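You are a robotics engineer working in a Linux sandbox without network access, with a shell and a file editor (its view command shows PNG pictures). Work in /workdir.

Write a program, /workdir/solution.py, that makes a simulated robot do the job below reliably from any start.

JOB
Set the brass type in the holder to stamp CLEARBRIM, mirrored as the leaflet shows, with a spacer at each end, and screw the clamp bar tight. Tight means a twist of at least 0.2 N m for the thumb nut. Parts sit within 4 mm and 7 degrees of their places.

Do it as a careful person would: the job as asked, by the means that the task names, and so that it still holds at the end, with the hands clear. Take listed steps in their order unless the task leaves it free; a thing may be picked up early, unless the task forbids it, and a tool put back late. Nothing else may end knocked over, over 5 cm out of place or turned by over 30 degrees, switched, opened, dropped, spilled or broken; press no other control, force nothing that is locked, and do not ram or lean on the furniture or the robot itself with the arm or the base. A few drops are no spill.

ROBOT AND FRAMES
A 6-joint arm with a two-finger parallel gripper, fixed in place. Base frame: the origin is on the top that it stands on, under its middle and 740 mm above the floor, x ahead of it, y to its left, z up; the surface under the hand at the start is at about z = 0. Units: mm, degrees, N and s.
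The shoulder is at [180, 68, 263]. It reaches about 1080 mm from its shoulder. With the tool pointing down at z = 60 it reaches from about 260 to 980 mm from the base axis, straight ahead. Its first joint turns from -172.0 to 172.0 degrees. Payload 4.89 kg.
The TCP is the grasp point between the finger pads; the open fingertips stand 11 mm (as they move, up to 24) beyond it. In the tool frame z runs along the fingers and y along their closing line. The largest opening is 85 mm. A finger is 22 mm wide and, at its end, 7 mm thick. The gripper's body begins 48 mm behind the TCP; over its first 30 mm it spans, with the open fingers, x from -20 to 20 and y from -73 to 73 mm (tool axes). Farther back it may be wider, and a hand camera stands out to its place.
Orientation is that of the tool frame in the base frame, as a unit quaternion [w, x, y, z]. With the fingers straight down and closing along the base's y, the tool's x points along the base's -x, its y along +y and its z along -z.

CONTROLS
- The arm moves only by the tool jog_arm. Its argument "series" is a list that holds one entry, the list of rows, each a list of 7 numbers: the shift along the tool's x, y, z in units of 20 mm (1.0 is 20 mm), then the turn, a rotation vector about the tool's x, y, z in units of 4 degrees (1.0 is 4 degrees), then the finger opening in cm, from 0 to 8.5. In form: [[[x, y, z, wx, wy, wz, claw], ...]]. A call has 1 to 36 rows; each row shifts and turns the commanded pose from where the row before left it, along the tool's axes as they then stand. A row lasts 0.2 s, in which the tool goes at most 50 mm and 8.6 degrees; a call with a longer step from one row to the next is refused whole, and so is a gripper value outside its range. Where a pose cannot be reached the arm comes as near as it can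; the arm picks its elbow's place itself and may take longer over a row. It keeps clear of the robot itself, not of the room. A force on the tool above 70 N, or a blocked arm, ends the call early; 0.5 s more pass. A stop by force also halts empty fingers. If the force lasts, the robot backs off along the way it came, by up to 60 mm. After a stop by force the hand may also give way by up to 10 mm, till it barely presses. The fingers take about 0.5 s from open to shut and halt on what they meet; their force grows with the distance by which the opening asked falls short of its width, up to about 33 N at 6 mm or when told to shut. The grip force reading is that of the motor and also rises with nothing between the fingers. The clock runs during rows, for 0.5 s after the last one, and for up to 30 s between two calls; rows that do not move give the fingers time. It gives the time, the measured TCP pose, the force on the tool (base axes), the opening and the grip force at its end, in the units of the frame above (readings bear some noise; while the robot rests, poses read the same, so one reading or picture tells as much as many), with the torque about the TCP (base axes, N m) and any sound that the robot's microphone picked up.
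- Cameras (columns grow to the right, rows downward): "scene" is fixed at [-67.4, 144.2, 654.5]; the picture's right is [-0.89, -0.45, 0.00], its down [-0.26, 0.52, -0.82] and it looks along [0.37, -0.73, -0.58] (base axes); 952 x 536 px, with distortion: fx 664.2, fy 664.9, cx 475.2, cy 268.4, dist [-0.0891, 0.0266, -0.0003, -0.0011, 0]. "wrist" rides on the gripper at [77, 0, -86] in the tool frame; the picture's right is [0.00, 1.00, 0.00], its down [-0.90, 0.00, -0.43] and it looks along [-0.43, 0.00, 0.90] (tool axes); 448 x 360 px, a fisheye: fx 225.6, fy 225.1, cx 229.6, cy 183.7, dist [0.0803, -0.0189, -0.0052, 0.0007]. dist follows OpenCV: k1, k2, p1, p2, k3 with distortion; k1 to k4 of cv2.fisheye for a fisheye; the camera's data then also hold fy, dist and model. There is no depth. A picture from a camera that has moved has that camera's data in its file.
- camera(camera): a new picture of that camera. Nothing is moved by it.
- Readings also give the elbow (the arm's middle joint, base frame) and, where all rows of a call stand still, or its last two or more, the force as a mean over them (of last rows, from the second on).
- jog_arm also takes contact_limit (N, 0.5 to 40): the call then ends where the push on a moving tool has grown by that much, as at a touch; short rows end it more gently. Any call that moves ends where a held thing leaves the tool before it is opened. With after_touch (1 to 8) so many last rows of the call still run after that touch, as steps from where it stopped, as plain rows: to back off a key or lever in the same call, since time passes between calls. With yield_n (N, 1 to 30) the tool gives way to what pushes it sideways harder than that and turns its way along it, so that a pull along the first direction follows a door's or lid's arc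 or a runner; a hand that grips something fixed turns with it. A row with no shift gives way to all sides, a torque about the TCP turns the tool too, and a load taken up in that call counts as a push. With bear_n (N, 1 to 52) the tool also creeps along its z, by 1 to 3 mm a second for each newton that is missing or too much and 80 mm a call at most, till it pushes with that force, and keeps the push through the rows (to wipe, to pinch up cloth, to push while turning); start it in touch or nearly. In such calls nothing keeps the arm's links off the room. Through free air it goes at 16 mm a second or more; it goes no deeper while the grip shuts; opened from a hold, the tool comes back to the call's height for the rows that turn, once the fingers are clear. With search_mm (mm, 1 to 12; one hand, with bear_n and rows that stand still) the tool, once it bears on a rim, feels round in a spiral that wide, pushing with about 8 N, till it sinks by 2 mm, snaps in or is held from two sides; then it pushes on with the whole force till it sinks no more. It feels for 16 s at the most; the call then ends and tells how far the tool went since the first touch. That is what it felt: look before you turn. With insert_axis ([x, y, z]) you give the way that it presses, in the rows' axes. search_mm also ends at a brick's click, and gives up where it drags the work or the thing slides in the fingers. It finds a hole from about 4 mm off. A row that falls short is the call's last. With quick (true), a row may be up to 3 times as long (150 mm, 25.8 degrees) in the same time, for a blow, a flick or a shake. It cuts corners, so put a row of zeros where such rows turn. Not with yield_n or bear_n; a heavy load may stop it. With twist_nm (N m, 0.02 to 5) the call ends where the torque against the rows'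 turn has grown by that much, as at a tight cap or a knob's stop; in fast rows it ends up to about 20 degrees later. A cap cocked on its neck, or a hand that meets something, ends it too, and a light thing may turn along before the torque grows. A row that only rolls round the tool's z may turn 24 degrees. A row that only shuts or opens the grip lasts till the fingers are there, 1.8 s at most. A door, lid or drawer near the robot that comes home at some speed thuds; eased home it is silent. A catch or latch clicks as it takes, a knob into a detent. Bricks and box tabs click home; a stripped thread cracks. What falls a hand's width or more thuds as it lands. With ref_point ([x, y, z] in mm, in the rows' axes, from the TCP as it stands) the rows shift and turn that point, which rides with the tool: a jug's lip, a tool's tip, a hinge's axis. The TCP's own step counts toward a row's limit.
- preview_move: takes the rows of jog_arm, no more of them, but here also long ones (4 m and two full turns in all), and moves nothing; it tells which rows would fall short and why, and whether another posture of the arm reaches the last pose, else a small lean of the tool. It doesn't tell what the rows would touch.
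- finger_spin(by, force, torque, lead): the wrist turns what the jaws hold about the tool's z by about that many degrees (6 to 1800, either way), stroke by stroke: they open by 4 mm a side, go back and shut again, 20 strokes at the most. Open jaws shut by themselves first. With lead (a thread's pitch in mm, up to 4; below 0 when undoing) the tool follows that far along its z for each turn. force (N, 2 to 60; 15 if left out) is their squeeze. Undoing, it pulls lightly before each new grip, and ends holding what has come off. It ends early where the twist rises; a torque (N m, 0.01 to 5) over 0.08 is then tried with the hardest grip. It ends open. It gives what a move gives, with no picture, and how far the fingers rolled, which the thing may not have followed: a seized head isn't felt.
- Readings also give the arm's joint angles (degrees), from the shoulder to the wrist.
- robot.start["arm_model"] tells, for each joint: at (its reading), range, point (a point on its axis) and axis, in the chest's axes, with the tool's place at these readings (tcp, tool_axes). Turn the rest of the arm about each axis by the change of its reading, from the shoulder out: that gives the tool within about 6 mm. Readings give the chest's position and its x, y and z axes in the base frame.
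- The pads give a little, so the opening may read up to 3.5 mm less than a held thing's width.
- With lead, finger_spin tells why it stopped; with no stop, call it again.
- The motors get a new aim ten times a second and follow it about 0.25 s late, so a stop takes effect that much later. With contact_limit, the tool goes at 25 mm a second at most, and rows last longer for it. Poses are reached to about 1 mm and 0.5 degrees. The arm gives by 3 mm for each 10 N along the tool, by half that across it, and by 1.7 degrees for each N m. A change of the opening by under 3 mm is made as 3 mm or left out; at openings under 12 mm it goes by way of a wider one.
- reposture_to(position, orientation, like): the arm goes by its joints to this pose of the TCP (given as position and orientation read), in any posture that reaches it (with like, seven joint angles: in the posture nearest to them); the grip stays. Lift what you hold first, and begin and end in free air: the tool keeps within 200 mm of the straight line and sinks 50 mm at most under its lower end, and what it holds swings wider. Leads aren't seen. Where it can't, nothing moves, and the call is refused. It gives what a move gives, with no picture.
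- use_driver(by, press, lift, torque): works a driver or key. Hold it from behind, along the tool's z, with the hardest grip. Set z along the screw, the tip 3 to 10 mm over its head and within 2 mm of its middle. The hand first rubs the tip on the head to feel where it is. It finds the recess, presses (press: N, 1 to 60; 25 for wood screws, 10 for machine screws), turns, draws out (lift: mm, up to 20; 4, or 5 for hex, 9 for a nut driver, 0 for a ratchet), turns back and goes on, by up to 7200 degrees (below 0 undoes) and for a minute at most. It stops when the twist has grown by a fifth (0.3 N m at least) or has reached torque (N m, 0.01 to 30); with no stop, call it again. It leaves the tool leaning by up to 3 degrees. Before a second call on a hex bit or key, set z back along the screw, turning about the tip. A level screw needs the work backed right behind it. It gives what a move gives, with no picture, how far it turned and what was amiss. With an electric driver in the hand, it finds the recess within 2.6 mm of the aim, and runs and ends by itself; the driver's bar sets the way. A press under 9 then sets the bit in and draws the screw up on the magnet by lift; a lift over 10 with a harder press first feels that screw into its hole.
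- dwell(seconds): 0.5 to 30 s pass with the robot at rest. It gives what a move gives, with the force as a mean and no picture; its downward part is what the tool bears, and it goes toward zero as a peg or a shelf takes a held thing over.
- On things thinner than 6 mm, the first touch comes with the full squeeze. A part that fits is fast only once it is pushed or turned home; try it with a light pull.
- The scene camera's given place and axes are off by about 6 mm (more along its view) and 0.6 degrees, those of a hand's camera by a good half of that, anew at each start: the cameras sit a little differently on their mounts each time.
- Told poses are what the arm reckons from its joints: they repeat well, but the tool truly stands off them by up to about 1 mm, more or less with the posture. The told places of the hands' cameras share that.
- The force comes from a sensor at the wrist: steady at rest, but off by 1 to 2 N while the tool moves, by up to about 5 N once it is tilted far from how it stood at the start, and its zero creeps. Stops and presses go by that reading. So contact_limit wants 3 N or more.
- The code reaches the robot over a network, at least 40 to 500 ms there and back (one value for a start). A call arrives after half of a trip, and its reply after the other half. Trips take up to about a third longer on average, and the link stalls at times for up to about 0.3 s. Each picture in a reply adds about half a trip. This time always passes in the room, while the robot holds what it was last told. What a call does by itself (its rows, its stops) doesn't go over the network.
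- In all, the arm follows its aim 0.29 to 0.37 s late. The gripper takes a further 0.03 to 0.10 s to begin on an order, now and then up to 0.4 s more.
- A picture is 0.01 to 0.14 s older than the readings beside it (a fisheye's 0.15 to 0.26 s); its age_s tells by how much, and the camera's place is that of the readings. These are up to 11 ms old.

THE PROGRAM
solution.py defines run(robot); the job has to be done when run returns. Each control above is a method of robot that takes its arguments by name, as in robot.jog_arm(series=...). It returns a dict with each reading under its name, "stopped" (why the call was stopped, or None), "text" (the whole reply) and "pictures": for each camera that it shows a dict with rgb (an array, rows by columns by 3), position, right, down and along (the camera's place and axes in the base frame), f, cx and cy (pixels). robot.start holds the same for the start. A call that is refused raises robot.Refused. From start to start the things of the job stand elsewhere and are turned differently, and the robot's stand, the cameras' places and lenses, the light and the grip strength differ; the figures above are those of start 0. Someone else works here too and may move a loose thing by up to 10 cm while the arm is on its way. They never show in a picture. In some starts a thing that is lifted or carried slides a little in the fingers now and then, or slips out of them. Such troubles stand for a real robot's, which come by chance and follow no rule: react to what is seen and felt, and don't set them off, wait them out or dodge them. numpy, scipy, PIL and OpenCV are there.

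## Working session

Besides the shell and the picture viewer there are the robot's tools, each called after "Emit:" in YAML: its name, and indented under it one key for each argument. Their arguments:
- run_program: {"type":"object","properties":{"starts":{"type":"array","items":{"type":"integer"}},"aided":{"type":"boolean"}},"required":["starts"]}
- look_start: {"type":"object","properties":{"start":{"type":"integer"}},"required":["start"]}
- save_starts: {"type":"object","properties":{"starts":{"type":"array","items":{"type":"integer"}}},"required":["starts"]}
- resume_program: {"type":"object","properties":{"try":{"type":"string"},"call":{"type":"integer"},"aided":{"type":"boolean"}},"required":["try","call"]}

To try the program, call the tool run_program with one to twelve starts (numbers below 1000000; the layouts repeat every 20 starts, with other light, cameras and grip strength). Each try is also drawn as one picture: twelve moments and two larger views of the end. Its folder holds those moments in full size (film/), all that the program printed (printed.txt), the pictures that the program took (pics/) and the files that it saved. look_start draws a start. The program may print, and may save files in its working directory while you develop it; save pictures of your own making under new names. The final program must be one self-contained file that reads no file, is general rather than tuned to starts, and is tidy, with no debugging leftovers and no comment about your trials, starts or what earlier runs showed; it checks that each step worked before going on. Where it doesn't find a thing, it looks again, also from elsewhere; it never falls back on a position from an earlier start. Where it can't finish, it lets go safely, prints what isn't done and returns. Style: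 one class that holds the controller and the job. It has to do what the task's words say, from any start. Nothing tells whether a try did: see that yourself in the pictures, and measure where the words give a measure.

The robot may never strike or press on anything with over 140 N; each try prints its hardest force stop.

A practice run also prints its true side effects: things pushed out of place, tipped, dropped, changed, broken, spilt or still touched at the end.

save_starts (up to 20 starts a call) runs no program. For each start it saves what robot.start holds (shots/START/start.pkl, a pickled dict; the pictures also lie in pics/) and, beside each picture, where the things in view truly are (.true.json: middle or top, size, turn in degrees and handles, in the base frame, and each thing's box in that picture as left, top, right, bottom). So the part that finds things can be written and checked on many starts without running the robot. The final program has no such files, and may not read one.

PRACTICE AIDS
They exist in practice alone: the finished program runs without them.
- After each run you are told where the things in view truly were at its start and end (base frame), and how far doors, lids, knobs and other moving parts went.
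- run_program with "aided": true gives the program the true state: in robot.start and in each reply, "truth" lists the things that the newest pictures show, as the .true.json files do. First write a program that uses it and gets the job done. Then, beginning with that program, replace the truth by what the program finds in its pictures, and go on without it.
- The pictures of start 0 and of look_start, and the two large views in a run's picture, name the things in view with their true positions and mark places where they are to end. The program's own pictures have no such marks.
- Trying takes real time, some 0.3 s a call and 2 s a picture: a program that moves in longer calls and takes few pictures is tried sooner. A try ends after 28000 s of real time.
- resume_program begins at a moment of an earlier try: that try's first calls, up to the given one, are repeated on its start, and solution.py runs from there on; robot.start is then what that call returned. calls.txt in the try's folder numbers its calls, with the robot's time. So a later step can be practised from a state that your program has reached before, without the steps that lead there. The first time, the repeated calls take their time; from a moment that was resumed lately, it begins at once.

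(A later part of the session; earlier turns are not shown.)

Emit:
run_program:
  starts: [148,149,150,151,155,156,157,159,173,174]

```text
start 148: the program ran to its end; ended at 1418 s after 655 calls; force stops 0; side effects: none; picture: runs/044_start148/film.png
truly, at the start (base frame, mm): end spacer middle [822.0, -133.0, 10.0], turned 178.0 degrees; letter c type middle [435.0, -162.0, 12.0], turned 69.0 degrees; letter l type middle [787.0, -211.0, 12.0], turned 127.0 degrees; letter e type middle [782.0, -127.0, 12.0], turned -48.0 degrees; letter a type middle [784.0, -284.0, 12.0], turned 30.0 degrees; letter r type middle [613.0, -119.0, 12.0], turned -177.0 degrees; letter b type middle [640.0, -166.0, 12.0], turned 3.0 degrees; letter r type middle [553.0, -292.0, 12.0], turned -119.0 degrees; letter i type middle [865.0, -195.0, 12.0], turned 0.0 degrees; letter m type middle [572.0, -150.0, 12.0], turned 158.0 degrees; end spacer middle [300.0, -57.0, 10.0], turned 4.0 degrees; clamp bar middle [557.0, -21.0, 6.0], turned 8.0 degrees; thumb nut middle [271.0, -324.0, 7.0], turned 39.0 degrees; thumb nut middle [939.0, -161.0, 7.0], turned -130.0 degrees; letter t type middle [375.0, -195.0, 12.0], turned -180.0 degrees; letter p type middle [687.0, -135.0, 12.0], turned 176.0 degrees
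truly, at the end (base frame, mm): end spacer middle [684.0, -240.0, 28.0], turned 180.0 degrees; letter c type middle [530.0, -240.0, 30.0], turned 180.0 degrees; letter l type middle [547.0, -240.0, 30.0], turned 180.0 degrees; letter e type middle [562.0, -240.0, 30.0], turned 180.0 degrees; letter a type middle [580.0, -240.0, 30.0], turned 180.0 degrees; letter r type middle [599.0, -240.0, 30.0], turned 180.0 degrees; letter b type middle [616.0, -240.0, 30.0], turned 180.0 degrees; letter r type middle [633.0, -240.0, 30.0], turned 180.0 degrees; letter i type middle [647.0, -240.0, 30.0], turned 180.0 degrees; letter m type middle [665.0, -240.0, 30.0], turned 180.0 degrees; end spacer middle [513.0, -240.0, 28.0], turned 180.0 degrees; clamp bar middle [600.0, -216.0, 20.0], turned 0.0 degrees; thumb nut middle [471.0, -216.0, 32.0], turned -20.0 degrees; thumb nut middle [729.0, -216.0, 32.0], turned -52.0 degrees; letter p type middle [687.0, -135.0, 12.0], turned 176.0 degrees; leaflet middle [793.0, -427.0, 133.0], turned -180.0 degrees
CLEARBRIM is set and clamped.

start 149: the program ran to its end; ended at 1710 s after 784 calls; force stops 0; side effects: none; picture: runs/044_start149/film.png
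truly, at the start (base frame, mm): end spacer middle [821.0, -294.0, 10.0], turned -34.0 degrees; letter c type middle [373.0, -43.0, 12.0], turned 71.0 degrees; letter l type middle [683.0, 9.0, 12.0], turned 159.0 degrees; letter e type middle [739.0, -190.0, 12.0], turned 155.0 degrees; letter a type middle [663.0, -285.0, 12.0], turned -150.0 degrees; letter r type middle [451.0, -123.0, 12.0], turned 16.0 degrees; letter b type middle [583.0, -102.0, 12.0], turned 11.0 degrees; letter r type middle [414.0, -261.0, 12.0], turned -141.0 degrees; letter i type middle [647.0, -30.0, 12.0], turned 167.0 degrees; letter m type middle [545.0, -53.0, 12.0], turned 16.0 degrees; end spacer middle [311.0, -218.0, 10.0], turned 62.0 degrees; clamp bar middle [435.0, 33.0, 6.0], turned -8.0 degrees; thumb nut middle [583.0, -240.0, 7.0], turned 119.0 degrees; thumb nut middle [804.0, -89.0, 7.0], turned 42.0 degrees; letter p type middle [637.0, -85.0, 12.0], turned 176.0 degrees; letter t type middle [325.0, -145.0, 12.0], turned -180.0 degrees
truly, at the end (base frame, mm): end spacer middle [634.0, -190.0, 28.0], turned -180.0 degrees; letter c type middle [480.0, -190.0, 30.0], turned -180.0 degrees; letter l type middle [497.0, -190.0, 30.0], turned -180.0 degrees; letter e type middle [512.0, -190.0, 30.0], turned -180.0 degrees; letter a type middle [530.0, -190.0, 30.0], turned -180.0 degrees; letter r type middle [549.0, -190.0, 30.0], turned -180.0 degrees; letter b type middle [566.0, -190.0, 30.0], turned -180.0 degrees; letter r type middle [583.0, -190.0, 30.0], turned -180.0 degrees; letter i type middle [597.0, -190.0, 30.0], turned 0.0 degrees; letter m type middle [615.0, -190.0, 30.0], turned -180.0 degrees; end spacer middle [463.0, -190.0, 28.0], turned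 0.0 degrees; clamp bar middle [551.0, -166.0, 20.0], turned 0.0 degrees; thumb nut middle [421.0, -166.0, 32.0], turned 8.0 degrees; thumb nut middle [679.0, -166.0, 32.0], turned 129.0 degrees; letter p type middle [637.0, -85.0, 12.0], turned 176.0 degrees; leaflet middle [708.0, -450.0, 133.0], turned 175.0 degrees
Mishap: the C slipped in the fingers
Mishap: the M did not reach the slot's floor
Mishap: the spacer slipped in the fingers
CLEARBRIM is set and clamped.

start 150: the program ran to its end; ended at 1464 s after 742 calls; force stops 0; side effects: none; picture: runs/044_start150/film.png
truly, at the start (base frame, mm): end spacer middle [881.0, -94.0, 10.0], turned -159.0 degrees; letter c type middle [464.0, -83.0, 12.0], turned -81.0 degrees; letter l type middle [837.0, -99.0, 12.0], turned -94.0 degrees; letter e type middle [897.0, -144.0, 12.0], turned 38.0 degrees; letter a type middle [785.0, -231.0, 12.0], turned -155.0 degrees; letter r type middle [520.0, -104.0, 12.0], turned 116.0 degrees; letter b type middle [642.0, -40.0, 12.0], turned 177.0 degrees; letter r type middle [432.0, -268.0, 12.0], turned 93.0 degrees; letter i type middle [773.0, -109.0, 12.0], turned 152.0 degrees; letter m type middle [567.0, -96.0, 12.0], turned -147.0 degrees; end spacer middle [322.0, -90.0, 10.0], turned -94.0 degrees; clamp bar middle [596.0, 74.0, 6.0], turned -163.0 degrees; thumb nut middle [336.0, -49.0, 7.0], turned -158.0 degrees; thumb nut middle [594.0, -258.0, 7.0], turned -2.0 degrees; letter p type middle [687.0, -85.0, 12.0], turned 176.0 degrees
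truly, at the end (base frame, mm): end spacer middle [684.0, -190.0, 28.0], turned 0.0 degrees; letter c type middle [530.0, -190.0, 30.0], turned -180.0 degrees; letter l type middle [547.0, -190.0, 30.0], turned -180.0 degrees; letter e type middle [562.0, -190.0, 30.0], turned -180.0 degrees; letter a type middle [580.0, -190.0, 30.0], turned -180.0 degrees; letter r type middle [599.0, -190.0, 30.0], turned -180.0 degrees; letter b type middle [616.0, -190.0, 30.0], turned -180.0 degrees; letter r type middle [633.0, -190.0, 30.0], turned -180.0 degrees; letter i type middle [647.0, -190.0, 30.0], turned -180.0 degrees; letter m type middle [665.0, -190.0, 30.0], turned -180.0 degrees; end spacer middle [513.0, -190.0, 28.0], turned 0.0 degrees; clamp bar middle [600.0, -165.0, 20.0], turned -180.0 degrees; thumb nut middle [729.0, -166.0, 32.0], turned 98.0 degrees; thumb nut middle [471.0, -166.0, 32.0], turned 59.0 degrees; letter p type middle [687.0, -85.0, 12.0], turned 176.0 degrees; leaflet middle [750.0, -434.0, 133.0], turned -167.0 degrees
CLEARBRIM is set and clamped.

start 151: the program ran to its end; ended at 1530 s after 827 calls; force stops 0; side effects: none; picture: runs/044_start151/film.png
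truly, at the start (base frame, mm): end spacer middle [868.0, -315.0, 10.0], turned 175.0 degrees; letter c type middle [341.0, -140.0, 12.0], turned 77.0 degrees; letter l type middle [709.0, -51.0, 12.0], turned 10.0 degrees; letter e type middle [800.0, -276.0, 12.0], turned -170.0 degrees; letter a type middle [668.0, -309.0, 12.0], turned -74.0 degrees; letter r type middle [514.0, -139.0, 12.0], turned -47.0 degrees; letter b type middle [461.0, -171.0, 12.0], turned -167.0 degrees; letter r type middle [379.0, -316.0, 12.0], turned 150.0 degrees; letter i type middle [754.0, -84.0, 12.0], turned 146.0 degrees; letter m type middle [531.0, -91.0, 12.0], turned -146.0 degrees; end spacer middle [228.0, -47.0, 10.0], turned -50.0 degrees; clamp bar middle [500.0, -10.0, 6.0], turned -10.0 degrees; thumb nut middle [505.0, -287.0, 7.0], turned 125.0 degrees; thumb nut middle [699.0, -147.0, 7.0], turned -172.0 degrees; letter p type middle [637.0, -135.0, 12.0], turned 176.0 degrees
truly, at the end (base frame, mm): end spacer middle [634.0, -240.0, 28.0], turned -179.0 degrees; letter c type middle [480.0, -240.0, 30.0], turned -180.0 degrees; letter l type middle [497.0, -240.0, 30.0], turned -180.0 degrees; letter e type middle [512.0, -240.0, 30.0], turned -180.0 degrees; letter a type middle [530.0, -240.0, 30.0], turned -180.0 degrees; letter r type middle [549.0, -240.0, 30.0], turned -180.0 degrees; letter b type middle [566.0, -240.0, 30.0], turned -180.0 degrees; letter r type middle [583.0, -240.0, 30.0], turned -180.0 degrees; letter i type middle [598.0, -240.0, 30.0], turned -180.0 degrees; letter m type middle [615.0, -240.0, 30.0], turned -180.0 degrees; end spacer middle [463.0, -240.0, 28.0], turned -180.0 degrees; clamp bar middle [550.0, -216.0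, 20.0], turned 0.0 degrees; thumb nut middle [421.0, -216.0, 32.0], turned -175.0 degrees; thumb nut middle [679.0, -216.0, 32.0], turned -76.0 degrees; letter p type middle [637.0, -135.0, 12.0], turned 176.0 degrees; letter t type middle [325.0, -195.0, 12.0], turned -180.0 degrees
Mishap: the bar slipped in the fingers
CLEARBRIM is set and clamped.

start 155: the program ran to its end; ended at 2695 s after 2601 calls; force stops 0; side effects: none; picture: runs/044_start155/film.png
truly, at the start (base frame, mm): end spacer middle [957.0, -260.0, 10.0], turned -58.0 degrees; letter c type middle [459.0, -43.0, 12.0], turned -102.0 degrees; letter l type middle [804.0, -150.0, 12.0], turned -160.0 degrees; letter e type middle [831.0, -342.0, 12.0], turned -82.0 degrees; letter a type middle [896.0, -299.0, 12.0], turned 59.0 degrees; letter r type middle [560.0, -167.0, 12.0], turned 38.0 degrees; letter b type middle [620.0, -118.0, 12.0], turned -160.0 degrees; letter r type middle [403.0, -246.0, 12.0], turned -179.0 degrees; letter i type middle [744.0, -159.0, 12.0], turned 165.0 degrees; letter m type middle [576.0, -122.0, 12.0], turned -114.0 degrees; end spacer middle [336.0, -364.0, 10.0], turned -84.0 degrees; clamp bar middle [662.0, -50.0, 6.0], turned -7.0 degrees; thumb nut middle [440.0, -172.0, 7.0], turned 104.0 degrees; thumb nut middle [911.0, -135.0, 7.0], turned -123.0 degrees; letter t type middle [375.0, -195.0, 12.0], turned -180.0 degrees
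truly, at the end (base frame, mm): end spacer middle [684.0, -240.0, 28.0], turned -180.0 degrees; letter c type middle [530.0, -240.0, 30.0], turned -180.0 degrees; letter l type middle [547.0, -240.0, 30.0], turned -180.0 degrees; letter e type middle [562.0, -240.0, 30.0], turned -180.0 degrees; letter a type middle [580.0, -240.0, 30.0], turned -180.0 degrees; letter r type middle [599.0, -240.0, 30.0], turned -180.0 degrees; letter b type middle [616.0, -240.0, 30.0], turned -180.0 degrees; letter r type middle [633.0, -240.0, 30.0], turned -180.0 degrees; letter i type middle [647.0, -240.0, 30.0], turned -180.0 degrees; letter m type middle [665.0, -240.0, 30.0], turned -180.0 degrees; end spacer middle [513.0, -240.0, 28.0], turned 0.0 degrees; clamp bar middle [600.0, -216.0, 20.0], turned 0.0 degrees; thumb nut middle [471.0, -216.0, 32.0], turned 178.0 degrees; thumb nut middle [1048.0, -127.0, 7.0], turned 111.0 degrees; letter p type middle [687.0, -135.0, 12.0], turned 176.0 degrees; sample lids carton middle [1160.0, -325.0, 30.0], turned 175.0 degrees
Mishap: the C did not reach the slot's floor
Mishap: the A slipped in the fingers
Mishap: the R did not reach the slot's floor
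Mishap: the nut slipped in the fingers
Mishap: the nut is out of reach
Mishap: the nut is out of reach
Mishap: the nut is out of reach
Mishap: the nut is out of reach
Mishap: the nut is out of reach
Mishap: the nut is out of reach
Mishap: the nut is out of reach
Mishap: the nut is out of reach
Mishap: the nut is out of reach
Mishap: the nut is out of reach
Mishap: the nut is out of reach
Mishap: the nut is out of reach
Mishap: the nut is out of reach
Mishap: the nut is out of reach
Mishap: the nut is out of reach
Mishap: the nut is out of reach
Mishap: the nut is out of reach
Mishap: the nut is out of reach
    if len(calls) > globals().get('MAXCALLS', 1500): raise TimeoutError('call budget')
                                                     ^^^^^^^^^^^^^^^^^^^^^^^^^^^^^^^^^
TimeoutError: call budget

start 156: the program ran to its end; ended at 1708 s after 780 calls; force stops 0; side effects: none; picture: runs/044_start156/film.png
truly, at the start (base frame, mm): end spacer middle [791.0, -243.0, 10.0], turned -132.0 degrees; letter c type middle [329.0, -39.0, 12.0], turned -59.0 degrees; letter l type middle [747.0, -158.0, 12.0], turned -141.0 degrees; letter e type middle [742.0, -232.0, 12.0], turned 153.0 degrees; letter a type middle [677.0, -250.0, 12.0], turned -50.0 degrees; letter r type middle [443.0, -82.0, 12.0], turned -41.0 degrees; letter b type middle [574.0, -117.0, 12.0], turned 120.0 degrees; letter r type middle [328.0, -222.0, 12.0], turned -84.0 degrees; letter i type middle [733.0, -68.0, 12.0], turned 138.0 degrees; letter m type middle [489.0, -69.0, 12.0], turned 152.0 degrees; end spacer middle [367.0, -162.0, 10.0], turned 82.0 degrees; clamp bar middle [554.0, 34.0, 6.0], turned 175.0 degrees; thumb nut middle [174.0, -266.0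, 7.0], turned -165.0 degrees; thumb nut middle [557.0, -275.0, 7.0], turned -100.0 degrees; letter t type middle [325.0, -145.0, 12.0], turned -180.0 degrees; proof card middle [320.0, -409.0, 72.0], turned -180.0 degrees
truly, at the end (base frame, mm): end spacer middle [634.0, -190.0, 28.0], turned -180.0 degrees; letter c type middle [480.0, -190.0, 30.0], turned -180.0 degrees; letter l type middle [497.0, -190.0, 30.0], turned -180.0 degrees; letter e type middle [512.0, -190.0, 30.0], turned -180.0 degrees; letter a type middle [530.0, -190.0, 30.0], turned -180.0 degrees; letter r type middle [549.0, -189.0, 30.0], turned -180.0 degrees; letter b type middle [566.0, -190.0, 30.0], turned -180.0 degrees; letter r type middle [583.0, -190.0, 30.0], turned -180.0 degrees; letter i type middle [597.0, -190.0, 30.0], turned 0.0 degrees; letter m type middle [615.0, -190.0, 30.0], turned -180.0 degrees; end spacer middle [463.0, -190.0, 28.0], turned -180.0 degrees; clamp bar middle [550.0, -166.0, 20.0], turned 180.0 degrees; thumb nut middle [679.0, -166.0, 32.0], turned 58.0 degrees; thumb nut middle [421.0, -166.0, 32.0], turned -17.0 degrees; letter p type middle [637.0, -86.0, 12.0], turned 177.0 degrees; letter t type middle [325.0, -145.0, 12.0], turned -180.0 degrees
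Mishap: the bar slipped in the fingers
CLEARBRIM is set and clamped.

start 157: the program ran to its end; ended at 1374 s after 601 calls; force stops 0; side effects: none; picture: runs/044_start157/film.png
truly, at the start (base frame, mm): end spacer middle [906.0, -58.0, 10.0], turned -148.0 degrees; letter c type middle [540.0, -246.0, 12.0], turned -93.0 degrees; letter l type middle [749.0, -32.0, 12.0], turned -75.0 degrees; letter e type middle [705.0, -259.0, 12.0], turned 20.0 degrees; letter a type middle [691.0, -305.0, 12.0], turned 167.0 degrees; letter r type middle [479.0, -74.0, 12.0], turned 78.0 degrees; letter b type middle [581.0, -115.0, 12.0], turned 165.0 degrees; letter r type middle [318.0, -173.0, 12.0], turned 148.0 degrees; letter i type middle [725.0, -122.0, 12.0], turned 1.0 degrees; letter m type middle [534.0, -79.0, 12.0], turned -104.0 degrees; end spacer middle [384.0, -221.0, 10.0], turned 144.0 degrees; clamp bar middle [439.0, 42.0, 6.0], turned 32.0 degrees; thumb nut middle [441.0, -248.0, 7.0], turned -110.0 degrees; thumb nut middle [801.0, -189.0, 7.0], turned -33.0 degrees; proof card middle [370.0, -409.0, 72.0], turned -180.0 degrees; foil roll middle [100.0, -475.0, 40.0], turned -180.0 degrees
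truly, at the end (base frame, mm): end spacer middle [684.0, -190.0, 28.0], turned 0.0 degrees; letter c type middle [530.0, -190.0, 30.0], turned -180.0 degrees; letter l type middle [547.0, -190.0, 30.0], turned -180.0 degrees; letter e type middle [562.0, -190.0, 30.0], turned -180.0 degrees; letter a type middle [580.0, -190.0, 30.0], turned -180.0 degrees; letter r type middle [599.0, -190.0, 30.0], turned -180.0 degrees; letter b type middle [616.0, -190.0, 30.0], turned -180.0 degrees; letter r type middle [633.0, -190.0, 30.0], turned 180.0 degrees; letter i type middle [648.0, -190.0, 30.0], turned 180.0 degrees; letter m type middle [665.0, -190.0, 30.0], turned 180.0 degrees; end spacer middle [513.0, -190.0, 28.0], turned 0.0 degrees; clamp bar middle [600.0, -166.0, 20.0], turned 0.0 degrees; thumb nut middle [471.0, -166.0, 32.0], turned -22.0 degrees; thumb nut middle [729.0, -166.0, 32.0], turned 62.0 degrees; letter p type middle [687.0, -85.0, 12.0], turned 176.0 degrees; letter t type middle [375.0, -145.0, 12.0], turned -180.0 degrees
CLEARBRIM is set and clamped.

start 159: the program ran to its end; ended at 1380 s after 658 calls; force stops 0; side effects: none; picture: runs/044_start159/film.png
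truly, at the start (base frame, mm): end spacer middle [854.0, -391.0, 10.0], turned -49.0 degrees; letter c type middle [376.0, -211.0, 12.0], turned -78.0 degrees; letter l type middle [721.0, -193.0, 12.0], turned -148.0 degrees; letter e type middle [763.0, -256.0, 12.0], turned 50.0 degrees; letter a type middle [762.0, -342.0, 12.0], turned 177.0 degrees; letter r type middle [462.0, -340.0, 12.0], turned -163.0 degrees; letter b type middle [567.0, -215.0, 12.0], turned -63.0 degrees; letter r type middle [307.0, -389.0, 12.0], turned -150.0 degrees; letter i type middle [815.0, -346.0, 12.0], turned -164.0 degrees; letter m type middle [528.0, -171.0, 12.0], turned 172.0 degrees; end spacer middle [281.0, -209.0, 10.0], turned -134.0 degrees; clamp bar middle [551.0, -108.0, 6.0], turned 174.0 degrees; thumb nut middle [360.0, -309.0, 7.0], turned -153.0 degrees; thumb nut middle [551.0, -364.0, 7.0], turned -48.0 degrees; proof card middle [320.0, -509.0, 72.0], turned -180.0 degrees; letter t type middle [325.0, -245.0, 12.0], turned -180.0 degrees
truly, at the end (base frame, mm): end spacer middle [634.0, -290.0, 28.0], turned 0.0 degrees; letter c type middle [480.0, -290.0, 30.0], turned -180.0 degrees; letter l type middle [497.0, -290.0, 30.0], turned 180.0 degrees; letter e type middle [512.0, -290.0, 30.0], turned 180.0 degrees; letter a type middle [530.0, -290.0, 30.0], turned 180.0 degrees; letter r type middle [549.0, -290.0, 30.0], turned 180.0 degrees; letter b type middle [566.0, -290.0, 30.0], turned 180.0 degrees; letter r type middle [583.0, -290.0, 30.0], turned 180.0 degrees; letter i type middle [597.0, -290.0, 30.0], turned 180.0 degrees; letter m type middle [615.0, -290.0, 30.0], turned 180.0 degrees; end spacer middle [463.0, -290.0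, 28.0], turned 0.0 degrees; clamp bar middle [550.0, -266.0, 20.0], turned 180.0 degrees; thumb nut middle [421.0, -266.0, 32.0], turned -22.0 degrees; thumb nut middle [679.0, -266.0, 32.0], turned 76.0 degrees; letter p type middle [637.0, -185.0, 12.0], turned 176.0 degrees; leaflet middle [684.0, -559.0, 133.0], turned -176.0 degrees
CLEARBRIM is set and clamped.

start 173: the program ran to its end; ended at 1650 s after 736 calls; force stops 0; side effects: none; picture: runs/044_start173/film.png
truly, at the start (base frame, mm): end spacer middle [817.0, -368.0, 10.0], turned -46.0 degrees; letter c type middle [270.0, -312.0, 12.0], turned -80.0 degrees; letter l type middle [705.0, -267.0, 12.0], turned 12.0 degrees; letter e type middle [747.0, -334.0, 12.0], turned 7.0 degrees; letter a type middle [583.0, -453.0, 12.0], turned 8.0 degrees; letter r type middle [322.0, -152.0, 12.0], turned -5.0 degrees; letter b type middle [547.0, -210.0, 12.0], turned 98.0 degrees; letter r type middle [231.0, -205.0, 12.0], turned -52.0 degrees; letter i type middle [701.0, -177.0, 12.0], turned 76.0 degrees; letter m type middle [511.0, -155.0, 12.0], turned 100.0 degrees; end spacer middle [162.0, -327.0, 10.0], turned 170.0 degrees; clamp bar middle [370.0, -59.0, 6.0], turned 159.0 degrees; thumb nut middle [317.0, -391.0, 7.0], turned -4.0 degrees; thumb nut middle [476.0, -395.0, 7.0], turned 70.0 degrees; leaflet middle [639.0, -599.0, 133.0], turned -174.0 degrees; proof card middle [270.0, -509.0, 72.0], turned -180.0 degrees
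truly, at the end (base frame, mm): end spacer middle [584.0, -290.0, 28.0], turned 0.0 degrees; letter c type middle [430.0, -290.0, 30.0], turned 180.0 degrees; letter l type middle [447.0, -290.0, 30.0], turned 180.0 degrees; letter e type middle [462.0, -290.0, 30.0], turned 180.0 degrees; letter a type middle [480.0, -290.0, 30.0], turned 180.0 degrees; letter r type middle [498.0, -290.0, 30.0], turned 180.0 degrees; letter b type middle [516.0, -290.0, 30.0], turned 180.0 degrees; letter r type middle [533.0, -290.0, 30.0], turned 180.0 degrees; letter i type middle [547.0, -290.0, 30.0], turned 180.0 degrees; letter m type middle [565.0, -290.0, 30.0], turned 180.0 degrees; end spacer middle [413.0, -290.0, 28.0], turned 0.0 degrees; clamp bar middle [500.0, -266.0, 20.0], turned 0.0 degrees; thumb nut middle [371.0, -266.0, 32.0], turned 85.0 degrees; thumb nut middle [629.0, -266.0, 32.0], turned -109.0 degrees; letter p type middle [587.0, -185.0, 12.0], turned 176.0 degrees; letter t type middle [275.0, -245.0, 12.0], turned -180.0 degrees
CLEARBRIM is set and clamped.

start 174: the program ran to its end; ended at 2399 s after 1087 calls; force stops 0; side effects: none; picture: runs/044_start174/film.png
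truly, at the start (base frame, mm): end spacer middle [708.0, -287.0, 10.0], turned -46.0 degrees; letter c type middle [438.0, -296.0, 12.0], turned 39.0 degrees; letter l type middle [736.0, -219.0, 12.0], turned -134.0 degrees; letter e type middle [790.0, -170.0, 12.0], turned 133.0 degrees; letter a type middle [766.0, -342.0, 12.0], turned 16.0 degrees; letter r type middle [382.0, -173.0, 12.0], turned 164.0 degrees; letter b type middle [575.0, -173.0, 12.0], turned 31.0 degrees; letter r type middle [263.0, -161.0, 12.0], turned -23.0 degrees; letter i type middle [699.0, -142.0, 12.0], turned 50.0 degrees; letter m type middle [519.0, -131.0, 12.0], turned -157.0 degrees; end spacer middle [202.0, -184.0, 10.0], turned -150.0 degrees; clamp bar middle [576.0, 7.0, 6.0], turned -37.0 degrees; thumb nut middle [348.0, -59.0, 7.0], turned -106.0 degrees; thumb nut middle [767.0, -90.0, 7.0], turned -64.0 degrees
truly, at the end (base frame, mm): end spacer middle [463.0, -240.0, 28.0], turned 0.0 degrees; letter c type middle [480.0, -240.0, 30.0], turned -180.0 degrees; letter l type middle [497.0, -240.0, 30.0], turned -180.0 degrees; letter e type middle [512.0, -240.0, 30.0], turned -180.0 degrees; letter a type middle [530.0, -240.0, 30.0], turned -180.0 degrees; letter r type middle [548.0, -240.0, 30.0], turned -180.0 degrees; letter b type middle [566.0, -240.0, 30.0], turned -180.0 degrees; letter r type middle [583.0, -240.0, 30.0], turned -180.0 degrees; letter i type middle [597.0, -240.0, 30.0], turned 0.0 degrees; letter m type middle [615.0, -240.0, 30.0], turned 180.0 degrees; end spacer middle [634.0, -240.0, 28.0], turned 180.0 degrees; clamp bar middle [550.0, -216.0, 20.0], turned 0.0 degrees; thumb nut middle [421.0, -216.0, 32.0], turned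 -36.0 degrees; thumb nut middle [679.0, -216.0, 32.0], turned 87.0 degrees; letter p type middle [637.0, -135.0, 12.0], turned 176.0 degrees; leaflet middle [691.0, -533.0, 133.0], turned 178.0 degrees
Mishap: the fingers did not get round the spacer
Mishap: the fingers did not get round the spacer
Mishap: the spacer slipped in the fingers
Mishap: the spacer slid in the fingers
CLEARBRIM is set and clamped.
```

```bash
cd /workdir/dev; ls; wc -l p*.py; cat build.sh; ls ../runs | tail -15
```

```text
a.txt
b.txt
bak1
bak2
bak3
bak4
bak5
base.py
build.sh
cam.py
cases.py
chaos.py
cov.py
e1.py
e2.py
e3.py
e4.py
e5.py
e6.py
ed.py
geo.py
geo2.py
geo5.pkl
glyphfit.py
lg.sh
m0.png
m1.png
mont.py
off.py
p1_head.py
p2_scan.py
p2b_body.py
p3_arm.py
p4_job.py
rowpics.py
rows.pkl
sm.py
sol.py
sol_before.py
t1.py
t10.py
t11.py
t12.py
t13.py
t14.py
t15.py
t16.py
t17.py
t18.py
t19.py
t2.py
t20.py
t21.py
t22.py
t23.py
t24.py
t25.py
t26.py
t27.py
t28.py
t29.py
t3.py
t30.py
t4.py
t5.py
t6.py
t7.py
t8.py
t9.py
tidy1.py
wrap.py
x1.py
x_b.py
x_c.py
x_chaos.py
x_d.py
x_drop.py
x_e.py
x_f.py
x_g.py
x_n.py
x_r.py
z.png
z2.png
  393 p1_head.py
  211 p2_scan.py
  207 p2b_body.py
  299 p3_arm.py
  635 p4_job.py
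 1745 total
#!/bin/bash
cd /workdir/dev; cat p1_head.py p2_scan.py p2b_body.py p3_arm.py p4_job.py > sol.py
if [ "$1" = final ]; then cp sol.py ../solution.py; else cat sol.py $1 wrap.py > ../solution.py; fi
python3 -m py_compile ../solution.py
040_start154
041_start154
042_start154
043_start142
043_start153
044_start148
044_start149
044_start150
044_start151
044_start155
044_start156
044_start157
044_start159
044_start173
044_start174
```

```bash
cd /workdir/dev; cat p3_arm.py
```

```text
class Typesetter:
    """Drives the arm and does the job."""

    def __init__(self, robot):
        self.robot = robot
        self.accept(robot.start)
        self.aim, self.aim_axes, self.gap = self.tip, self.axes, min(robot.start["finger_gap"], 85.0)
        model = robot.start["arm_model"]
        self.hub = np.array(robot.start["chest position"]) + model["point"][0]
        self.arm_offset = float(np.dot(np.subtract(model["tcp"], model["point"][0]), model["axis"][1]))
        self.lens_axes = self.axes.T @ read_picture(robot.start["pictures"]["wrist"]).axes
        self.lens_at, self.lens_bias, self.mount = LENS_AT, np.zeros(3), np.zeros(6)
        self.holder = None
        self.cards = np.full(201, 300.0)
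        self.things, self.places = [], []
        self.held = self.lost = None
        self.blocked, self.top_way = [], UP

    # ------------------------------------------------------------ motion

    def accept(self, reply):
        w, x, y, z = reply["orientation"]
        self.reply = reply
        self.axes = Rotation.from_quat([x, y, z, w]).as_matrix()
        self.tip = np.array(reply["position"], float) + TIP * self.axes[:, 2]
        return reply

    def heading(self, tip):
        """Direction of the arm's plane for this tip."""
        x, y = tip[:2] - self.hub[:2]
        return math.degrees(math.atan2(y, x) - math.asin(self.arm_offset / max(math.hypot(x, y), 200)))

    def wrist_angle(self, tip, yaw):
        return wrap(self.heading(tip) - yaw + 180)

    def overturn(self, tip, yaw):
        """What has to be added to this yaw to bring it within the wrist's range."""
        wrist = self.wrist_angle(tip, yaw)
        return wrist - np.clip(wrist, -WRIST_RANGE, WRIST_RANGE)

    def hand_axes(self, tip, yaw, lean=0.0):
        """Axes nearest to this yaw that the wrist allows, with the wrist leaning towards the middle of the bench."""
        axes = pointing_down(yaw + self.overturn(tip, yaw))
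        if not lean:
            return axes
        about = np.cross(UP, to_base(self.holder, [0, -150, 0]) - tip)
        return turn(lean * about / (np.linalg.norm(about) + 1e-6)) @ axes

    def rows(self, start, end, stride, sweep=8.0):
        """Rows along a straight line between two (tip, axes); the hand turns the way that the wrist allows."""
        (origin, first), (tip, axes) = start, end
        swing = wrap(self.heading(tip) - self.heading(origin))
        swing -= self.wrist_angle(tip, yaw_of(axes)) - self.wrist_angle(origin, yaw_of(first))
        tilt = turn_between(first, spin(-swing) @ axes)
        count = math.ceil(max(np.linalg.norm(tip - origin) / stride, (abs(swing) + np.linalg.norm(tilt)) / sweep, 1))
        frames = [spin(swing * i / count) @ first @ turn(tilt * i / count) for i in range(count + 1)]
        places = [origin + (tip - origin) * i / count - TIP * frames[i][:, 2] for i in range(count + 1)]
        return [[*((places[i + 1] - places[i]) @ frames[i] / 20).tolist(),
                 *(turn_between(frames[i], frames[i + 1]) / 4).tolist(), self.gap / 10] for i in range(count)]

    def headroom(self, tip, axes, span, gap, without=None):
        """How far the hand and the wrist's housings are above what stands under them."""
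        wrist = tip - WRIST_BACK * axes[:, 2]
        across = spin(self.heading(wrist))[:, 1]
        link = wrist + WRIST_LINK * unit(np.cross(across, axes[:, 2]))
        underside = WRIST_RADIUS * (grid(1, 1, 1).reshape(-1, 3) - UP)
        housings = np.array([wrist, link, link - 1.3 * WRIST_LINK * across])[:, None] + underside
        points = np.vstack([tip + hand_points(span, gap) @ axes.T, *housings])
        return np.min(points[:, 2] - self.tops(points, without))

    def move(self, tip, axes=None, stride=40.0, touch=None):
        """Moves the tip; with touch, only till it meets that force. Tells whether it was stopped."""
        tip, axes = np.array(tip, float), self.aim_axes if axes is None else axes
        rows = self.rows((self.aim, self.aim_axes), (tip, axes), stride)
        options = {} if touch is None else {"contact_limit": touch}
        for first in range(0, len(rows), 36):
            stopped = self.accept(self.robot.jog_arm(series=[rows[first:first + 36]], **options))["stopped"]
            if stopped or "short by" in self.reply["text"]:
                break
        far = np.linalg.norm(tip - self.aim) > 30
        trust = 1.0 if stopped or np.linalg.norm(self.tip - tip) > 3 else 0.4 if far else 0.0
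        self.aim = tip + trust * (self.tip - tip)
        self.aim_axes = axes @ turn(trust * turn_between(axes, self.axes))
        if self.held and (self.reply["finger_gap"] < 8 or "left the tool" in (stopped or "")):
            raise RuntimeError(f"the {self.held.kind} slipped in the fingers")
        return bool(stopped)

    def ahead(self, step):
        """The aim shifted along the holder's axes."""
        return self.aim + spin(self.holder[3]) @ step

    def feel(self, tip):
        """Creeps towards a tip and tells whether something is in the way, which takes two stops at one place."""
        for _ in range(6):
            before = self.tip
            if not self.move(tip, stride=0.5, touch=3):
                return False
            if math.dist(before, self.tip) < 0.8:
                break
        return True

    def lower_to(self, height):
        """Goes straight down; tells whether something is in the way."""
        tip = [*self.aim[:2], height]
        return self.move(tip, stride=3, touch=5) and self.feel(tip)

    def bear_down(self, force):
        """Presses down with this force, feeling round in a small spiral for a way to sink."""
        self.accept(self.robot.jog_arm(series=[[[0] * 6 + [self.gap / 10]] * 5], bear_n=force, search_mm=3))
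        self.aim, self.aim_axes = self.tip, self.axes

    def open_to(self, gap):
        self.gap = float(gap)
        self.move(self.aim)
        return self.reply["finger_gap"]

    def route(self, tip, axes, level):
        """Stops that lead up, across and down. The hand swings round neither near the cards nor leaning far over."""
        level = max(level, tip[2])
        leaving, arriving = [([*self.aim[:2], level], self.aim_axes)], [([*tip[:2], level], axes)]
        far = np.linalg.norm(turn_between(self.aim_axes, axes)) > 20 or math.dist(self.aim[:2], tip[:2]) > 100
        for way in (leaving, arriving) if far and self.holder is not None else ():
            end, facing = way[0]
            x, y, _ = to_local(self.holder, end)
            inward = [*to_base(self.holder, [np.clip(x, -210, 210), min(y, 30), 0])[:2], level]
            leaning = facing[2, 0] > 0.6
            if y > 60 or leaning and math.dist(end, inward) > 1:
                way.append((inward, facing))
            if leaning:
                way.append((inward, pointing_down(yaw_of(facing), 30)))
        stops = leaving[int(self.aim[2] > level - 4):] + arriving[::-1] + [(tip, axes)] * int(level - tip[2] > 0.5)
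        return [(np.array(stop, float), facing) for stop, facing in stops]

    def reaches(self, tip, axes, level=HOVER):
        poses = [(self.aim, self.aim_axes), *self.route(tip, axes, level)]
        rows = [row for start, end in zip(poses, poses[1:]) for row in self.rows(start, end, 80, 25)]
        return "would fall short" not in self.robot.preview_move(series=[rows[:36]])

    def travel(self, tip, axes, stride=40.0, level=HOVER):
        for stop, facing in self.route(tip, axes, level):
            if self.move(stop, facing, stride):
                raise RuntimeError("the arm met something on its way")

    def touch_down(self, height, play=2.5):
        """Lowers the tip till it meets what should stop it at this height; gives how much higher that was."""
        early = self.aim[2] > height + 3.5 and self.lower_to(height + 3)
        return self.tip[2] - height if early or self.feel([*self.aim[:2], height - play]) else -math.inf

    # ------------------------------------------------------------ looking

    def raw_look(self):
        view = read_picture(self.robot.camera(camera="wrist")["pictures"]["wrist"])
        return changed(view, gap=self.reply["finger_gap"], told_tip=self.tip, told_axes=self.axes)

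    def calibrated(self, view, mount=None):
        origin, tool = view.origin - self.lens_bias, view.axes @ self.lens_axes.T
        view = changed(view, origin=origin, tool=tool, tip=origin + tool @ (TIP * UP - self.lens_at))
        return remounted(view, self.mount if mount is None else mount)

    def look(self):
        return self.calibrated(self.raw_look())

    def go_look(self, x, y, height, side):
        """Takes the camera over a place in the holder's frame, on the given side of the tip."""
        yaw = self.holder[3] + side
        tip = to_base(self.holder, [x, y, height]) - LENS_AT[0] * spin(yaw)[:, 0]
        choices = [self.hand_axes(tip, yaw, lean) for lean in (0, 7, 14)]
        self.travel(tip, next((axes for axes in choices[:-1] if self.reaches(tip, axes)), choices[-1]))

    def find_holder(self):
        """Finds the holder roughly from afar and confirms it with the wrist camera."""
        high = max(self.aim[2], 300.0)
        self.move([*self.aim[:2], high])
        self.open_to(40)
        scene = read_picture(self.robot.start["pictures"]["scene"])
        middle = scene.origin - scene.axes[:, 2] * scene.origin[2] / scene.axes[2, 2]
        for swing in (0, 30, -30, 15):
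            if swing:
                out = middle[:2] - self.hub[:2]
                aside = spin(swing) @ np.array([*out * 480 / np.linalg.norm(out), 0]) + [*self.hub[:2], high]
                self.travel(aside, pointing_down(self.heading(aside) + 180))
                scene = read_picture(self.robot.camera(camera="scene")["pictures"]["scene"])
            score, pose = max((search_holder(view, middle, 700, 4, range(0, 360, 4)) for view in (scene, self.look())),
                              key=lambda found: found[0])
            if score < 0.62:
                continue
            over = to_base(pose, [0, 20, high])
            self.travel(over, self.hand_axes(over, pose[3] - 90))
            yaws = pose[3] + np.array([*range(-6, 7), *range(174, 187)])
            score, pose = search_holder(self.look(), pose, 260, 2, yaws)
            if score > 0.7:
                self.holder = pose
                return
        raise RuntimeError("the holder was not found")

    def calibrate(self):
        """Finds the holder's exact pose together with how the wrist camera sits on its mount."""
        shots = []
        for station in ((0, -10, 130, -90), (-125, -25, HOVER, -90), (125, -25, HOVER, -90),
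                        (125, 25, HOVER, 90), (-125, 25, HOVER, 90), (0, 10, 130, 90)):
            self.go_look(*station)
            shots.append(self.raw_look())
        self.fit_lens(shots)
        self.fit_mount(shots)
        self.open_to(14)
        over = to_base(self.holder, [0, -24, HOVER])
        self.travel(over, self.hand_axes(over, self.holder[3] + 90))
        higher = self.touch_down(self.holder[2] + PLATE_TOP, 4)
        self.move(over)
        self.open_to(40)
        self.holder[2] += higher if abs(higher) < 3 else 0
        if self.fit_mount(shots) < 0.6:
            raise RuntimeError("the holder's edges were not made out")
        for shot in shots:
            self.notice(self.calibrated(shot))

    def fit_lens(self, shots):
        """The told camera place is the told hand's plus a fixed part and a bias in the base frame."""
        self.lens_axes = Rotation.from_matrix([shot.told_axes.T @ shot.axes for shot in shots]).mean().as_matrix()
        terms = [np.hstack([shot.axes @ self.lens_axes.T, np.eye(3)]) for shot in shots]
        offsets = [shot.origin - shot.told_tip + TIP * shot.told_axes[:, 2] - term[:, :3] @ LENS_AT
                   for shot, term in zip(shots, terms)]
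        both = np.linalg.lstsq(np.vstack([*terms, 0.1 * np.eye(6)]), np.concatenate([*offsets, np.zeros(6)]))[0]
        self.lens_at, self.lens_bias = LENS_AT + both[:3], both[3:]

    def fit_mount(self, shots):
        outline = OUTLINE["holder"]
        poses = [align([self.calibrated(shot)], outline, self.holder, 16, (-1, 0, 1)) for shot in shots]
        for reach in (5, 5, 4, 2.5, 1.5):
            edges = [find_edges(self.calibrated(shot), outline, pose, reach) for shot, pose in zip(shots, poses)]

            def errors(values):
                pose = np.array([*values[:2], self.holder[2], values[2]])
                misses = [edge_errors(self.calibrated(shot, values[3:]), found, pose)
                          for shot, found in zip(shots, edges)]
                return np.concatenate([*misses, values[3:] * np.repeat([0.1, 1.0], 3)])

            result = least_squares(errors, [*self.holder[[0, 1, 3]], *self.mount], loss="cauchy", f_scale=0.25 * reach)
            self.holder[[0, 1, 3]], self.mount = result.x[:3], result.x[3:]
            poses = [self.holder] * len(shots)
        return agreement(result.fun[:-6], edges)

    # ------------------------------------------------------------ what lies where

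    def card_at(self, x):
        return self.cards[np.clip(np.rint(np.asarray(x) / 5).astype(int) + 100, 0, 200)]

    def forget(self, thing):
        self.things = [other for other in self.things if other is not thing]

    def occupied(self, point):
        return any(place.started and place.kind != "bar" and math.dist(place.pose[:2], point[:2]) < 12
                   for place in self.places)

    def notice(self, view):
        """Takes what a view shows into the list of loose things."""
        self.cards = np.minimum(self.cards, card_front(view, self.holder))
        for thing in self.things:
            top = to_base(thing.pose, grid(3, 3, 3, SIZE[thing.kind][2] - 2))
            if thing.kind != "bar" and in_sight(view, top).all() and is_bench(view, top).mean() > 0.5:
                self.forget(thing)
        for thing in scan(view, self.holder, upright_guesses):
            x, y, _ = to_local(self.holder, thing.pose[:3])
            if y < self.card_at(x) + 5 and not self.occupied(thing.pose):
                self.things = [old for old in self.things
                               if old.kind == "bar" or math.dist(old.pose[:2], thing.pose[:2]) > 11]
                self.things.append(changed(thing, view=view))

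    def parts(self):
        """The loose things and those already in their places."""
        return self.things + [place for place in self.places if place.started]

    def solids(self):
        """The kinds and corners of all that is known to stand here."""
        solids = [(thing.kind, corners_of(body_of(thing))) for thing in self.parts()]
        blocks = [("plate", 0, 0, *PLATE_HALF, 0),
                  ("wall", 0, (SLOT_BACK + WALL_BACK) / 2, WALL_END, (WALL_BACK - SLOT_BACK) / 2, WALL_TOP)]
        for side in (-1, 1):
            blocks += [("wall", side * (SLOT_END + WALL_END) / 2, 9, (WALL_END - SLOT_END) / 2, 11, WALL_TOP),
                       ("nut", side * STUD_X, STUD_Y, 2.8, 2.8, STUD_TOP)]
        for kind, x, y, half_x, half_y, z in blocks:
            corners = itertools.product((x - half_x, x + half_x), (y - half_y, y + half_y), (PLATE_TOP, z))
            solids.append((kind, to_base(self.holder, list(corners))))
        return solids

    def tops(self, points, without=None):
        """The height of what stands at the points."""
        local = to_local(self.holder, points)
        top = np.maximum(holder_top(local), (local[..., 1] - self.card_at(local[..., 0])) / CARD_SLOPE) + self.holder[2]
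        for thing in self.parts():
            width, depth, height = SIZE[thing.kind]
            local = to_local(thing.pose, points)
            if thing is not without:
                inside = within(local, width / 2, -depth / 2, depth / 2)
                inside &= thing.kind != "nut" or np.hypot(local[..., 0], local[..., 1]) < width / 2
                top = np.where(inside, np.maximum(top, thing.pose[2] + height), top)
        return top
```

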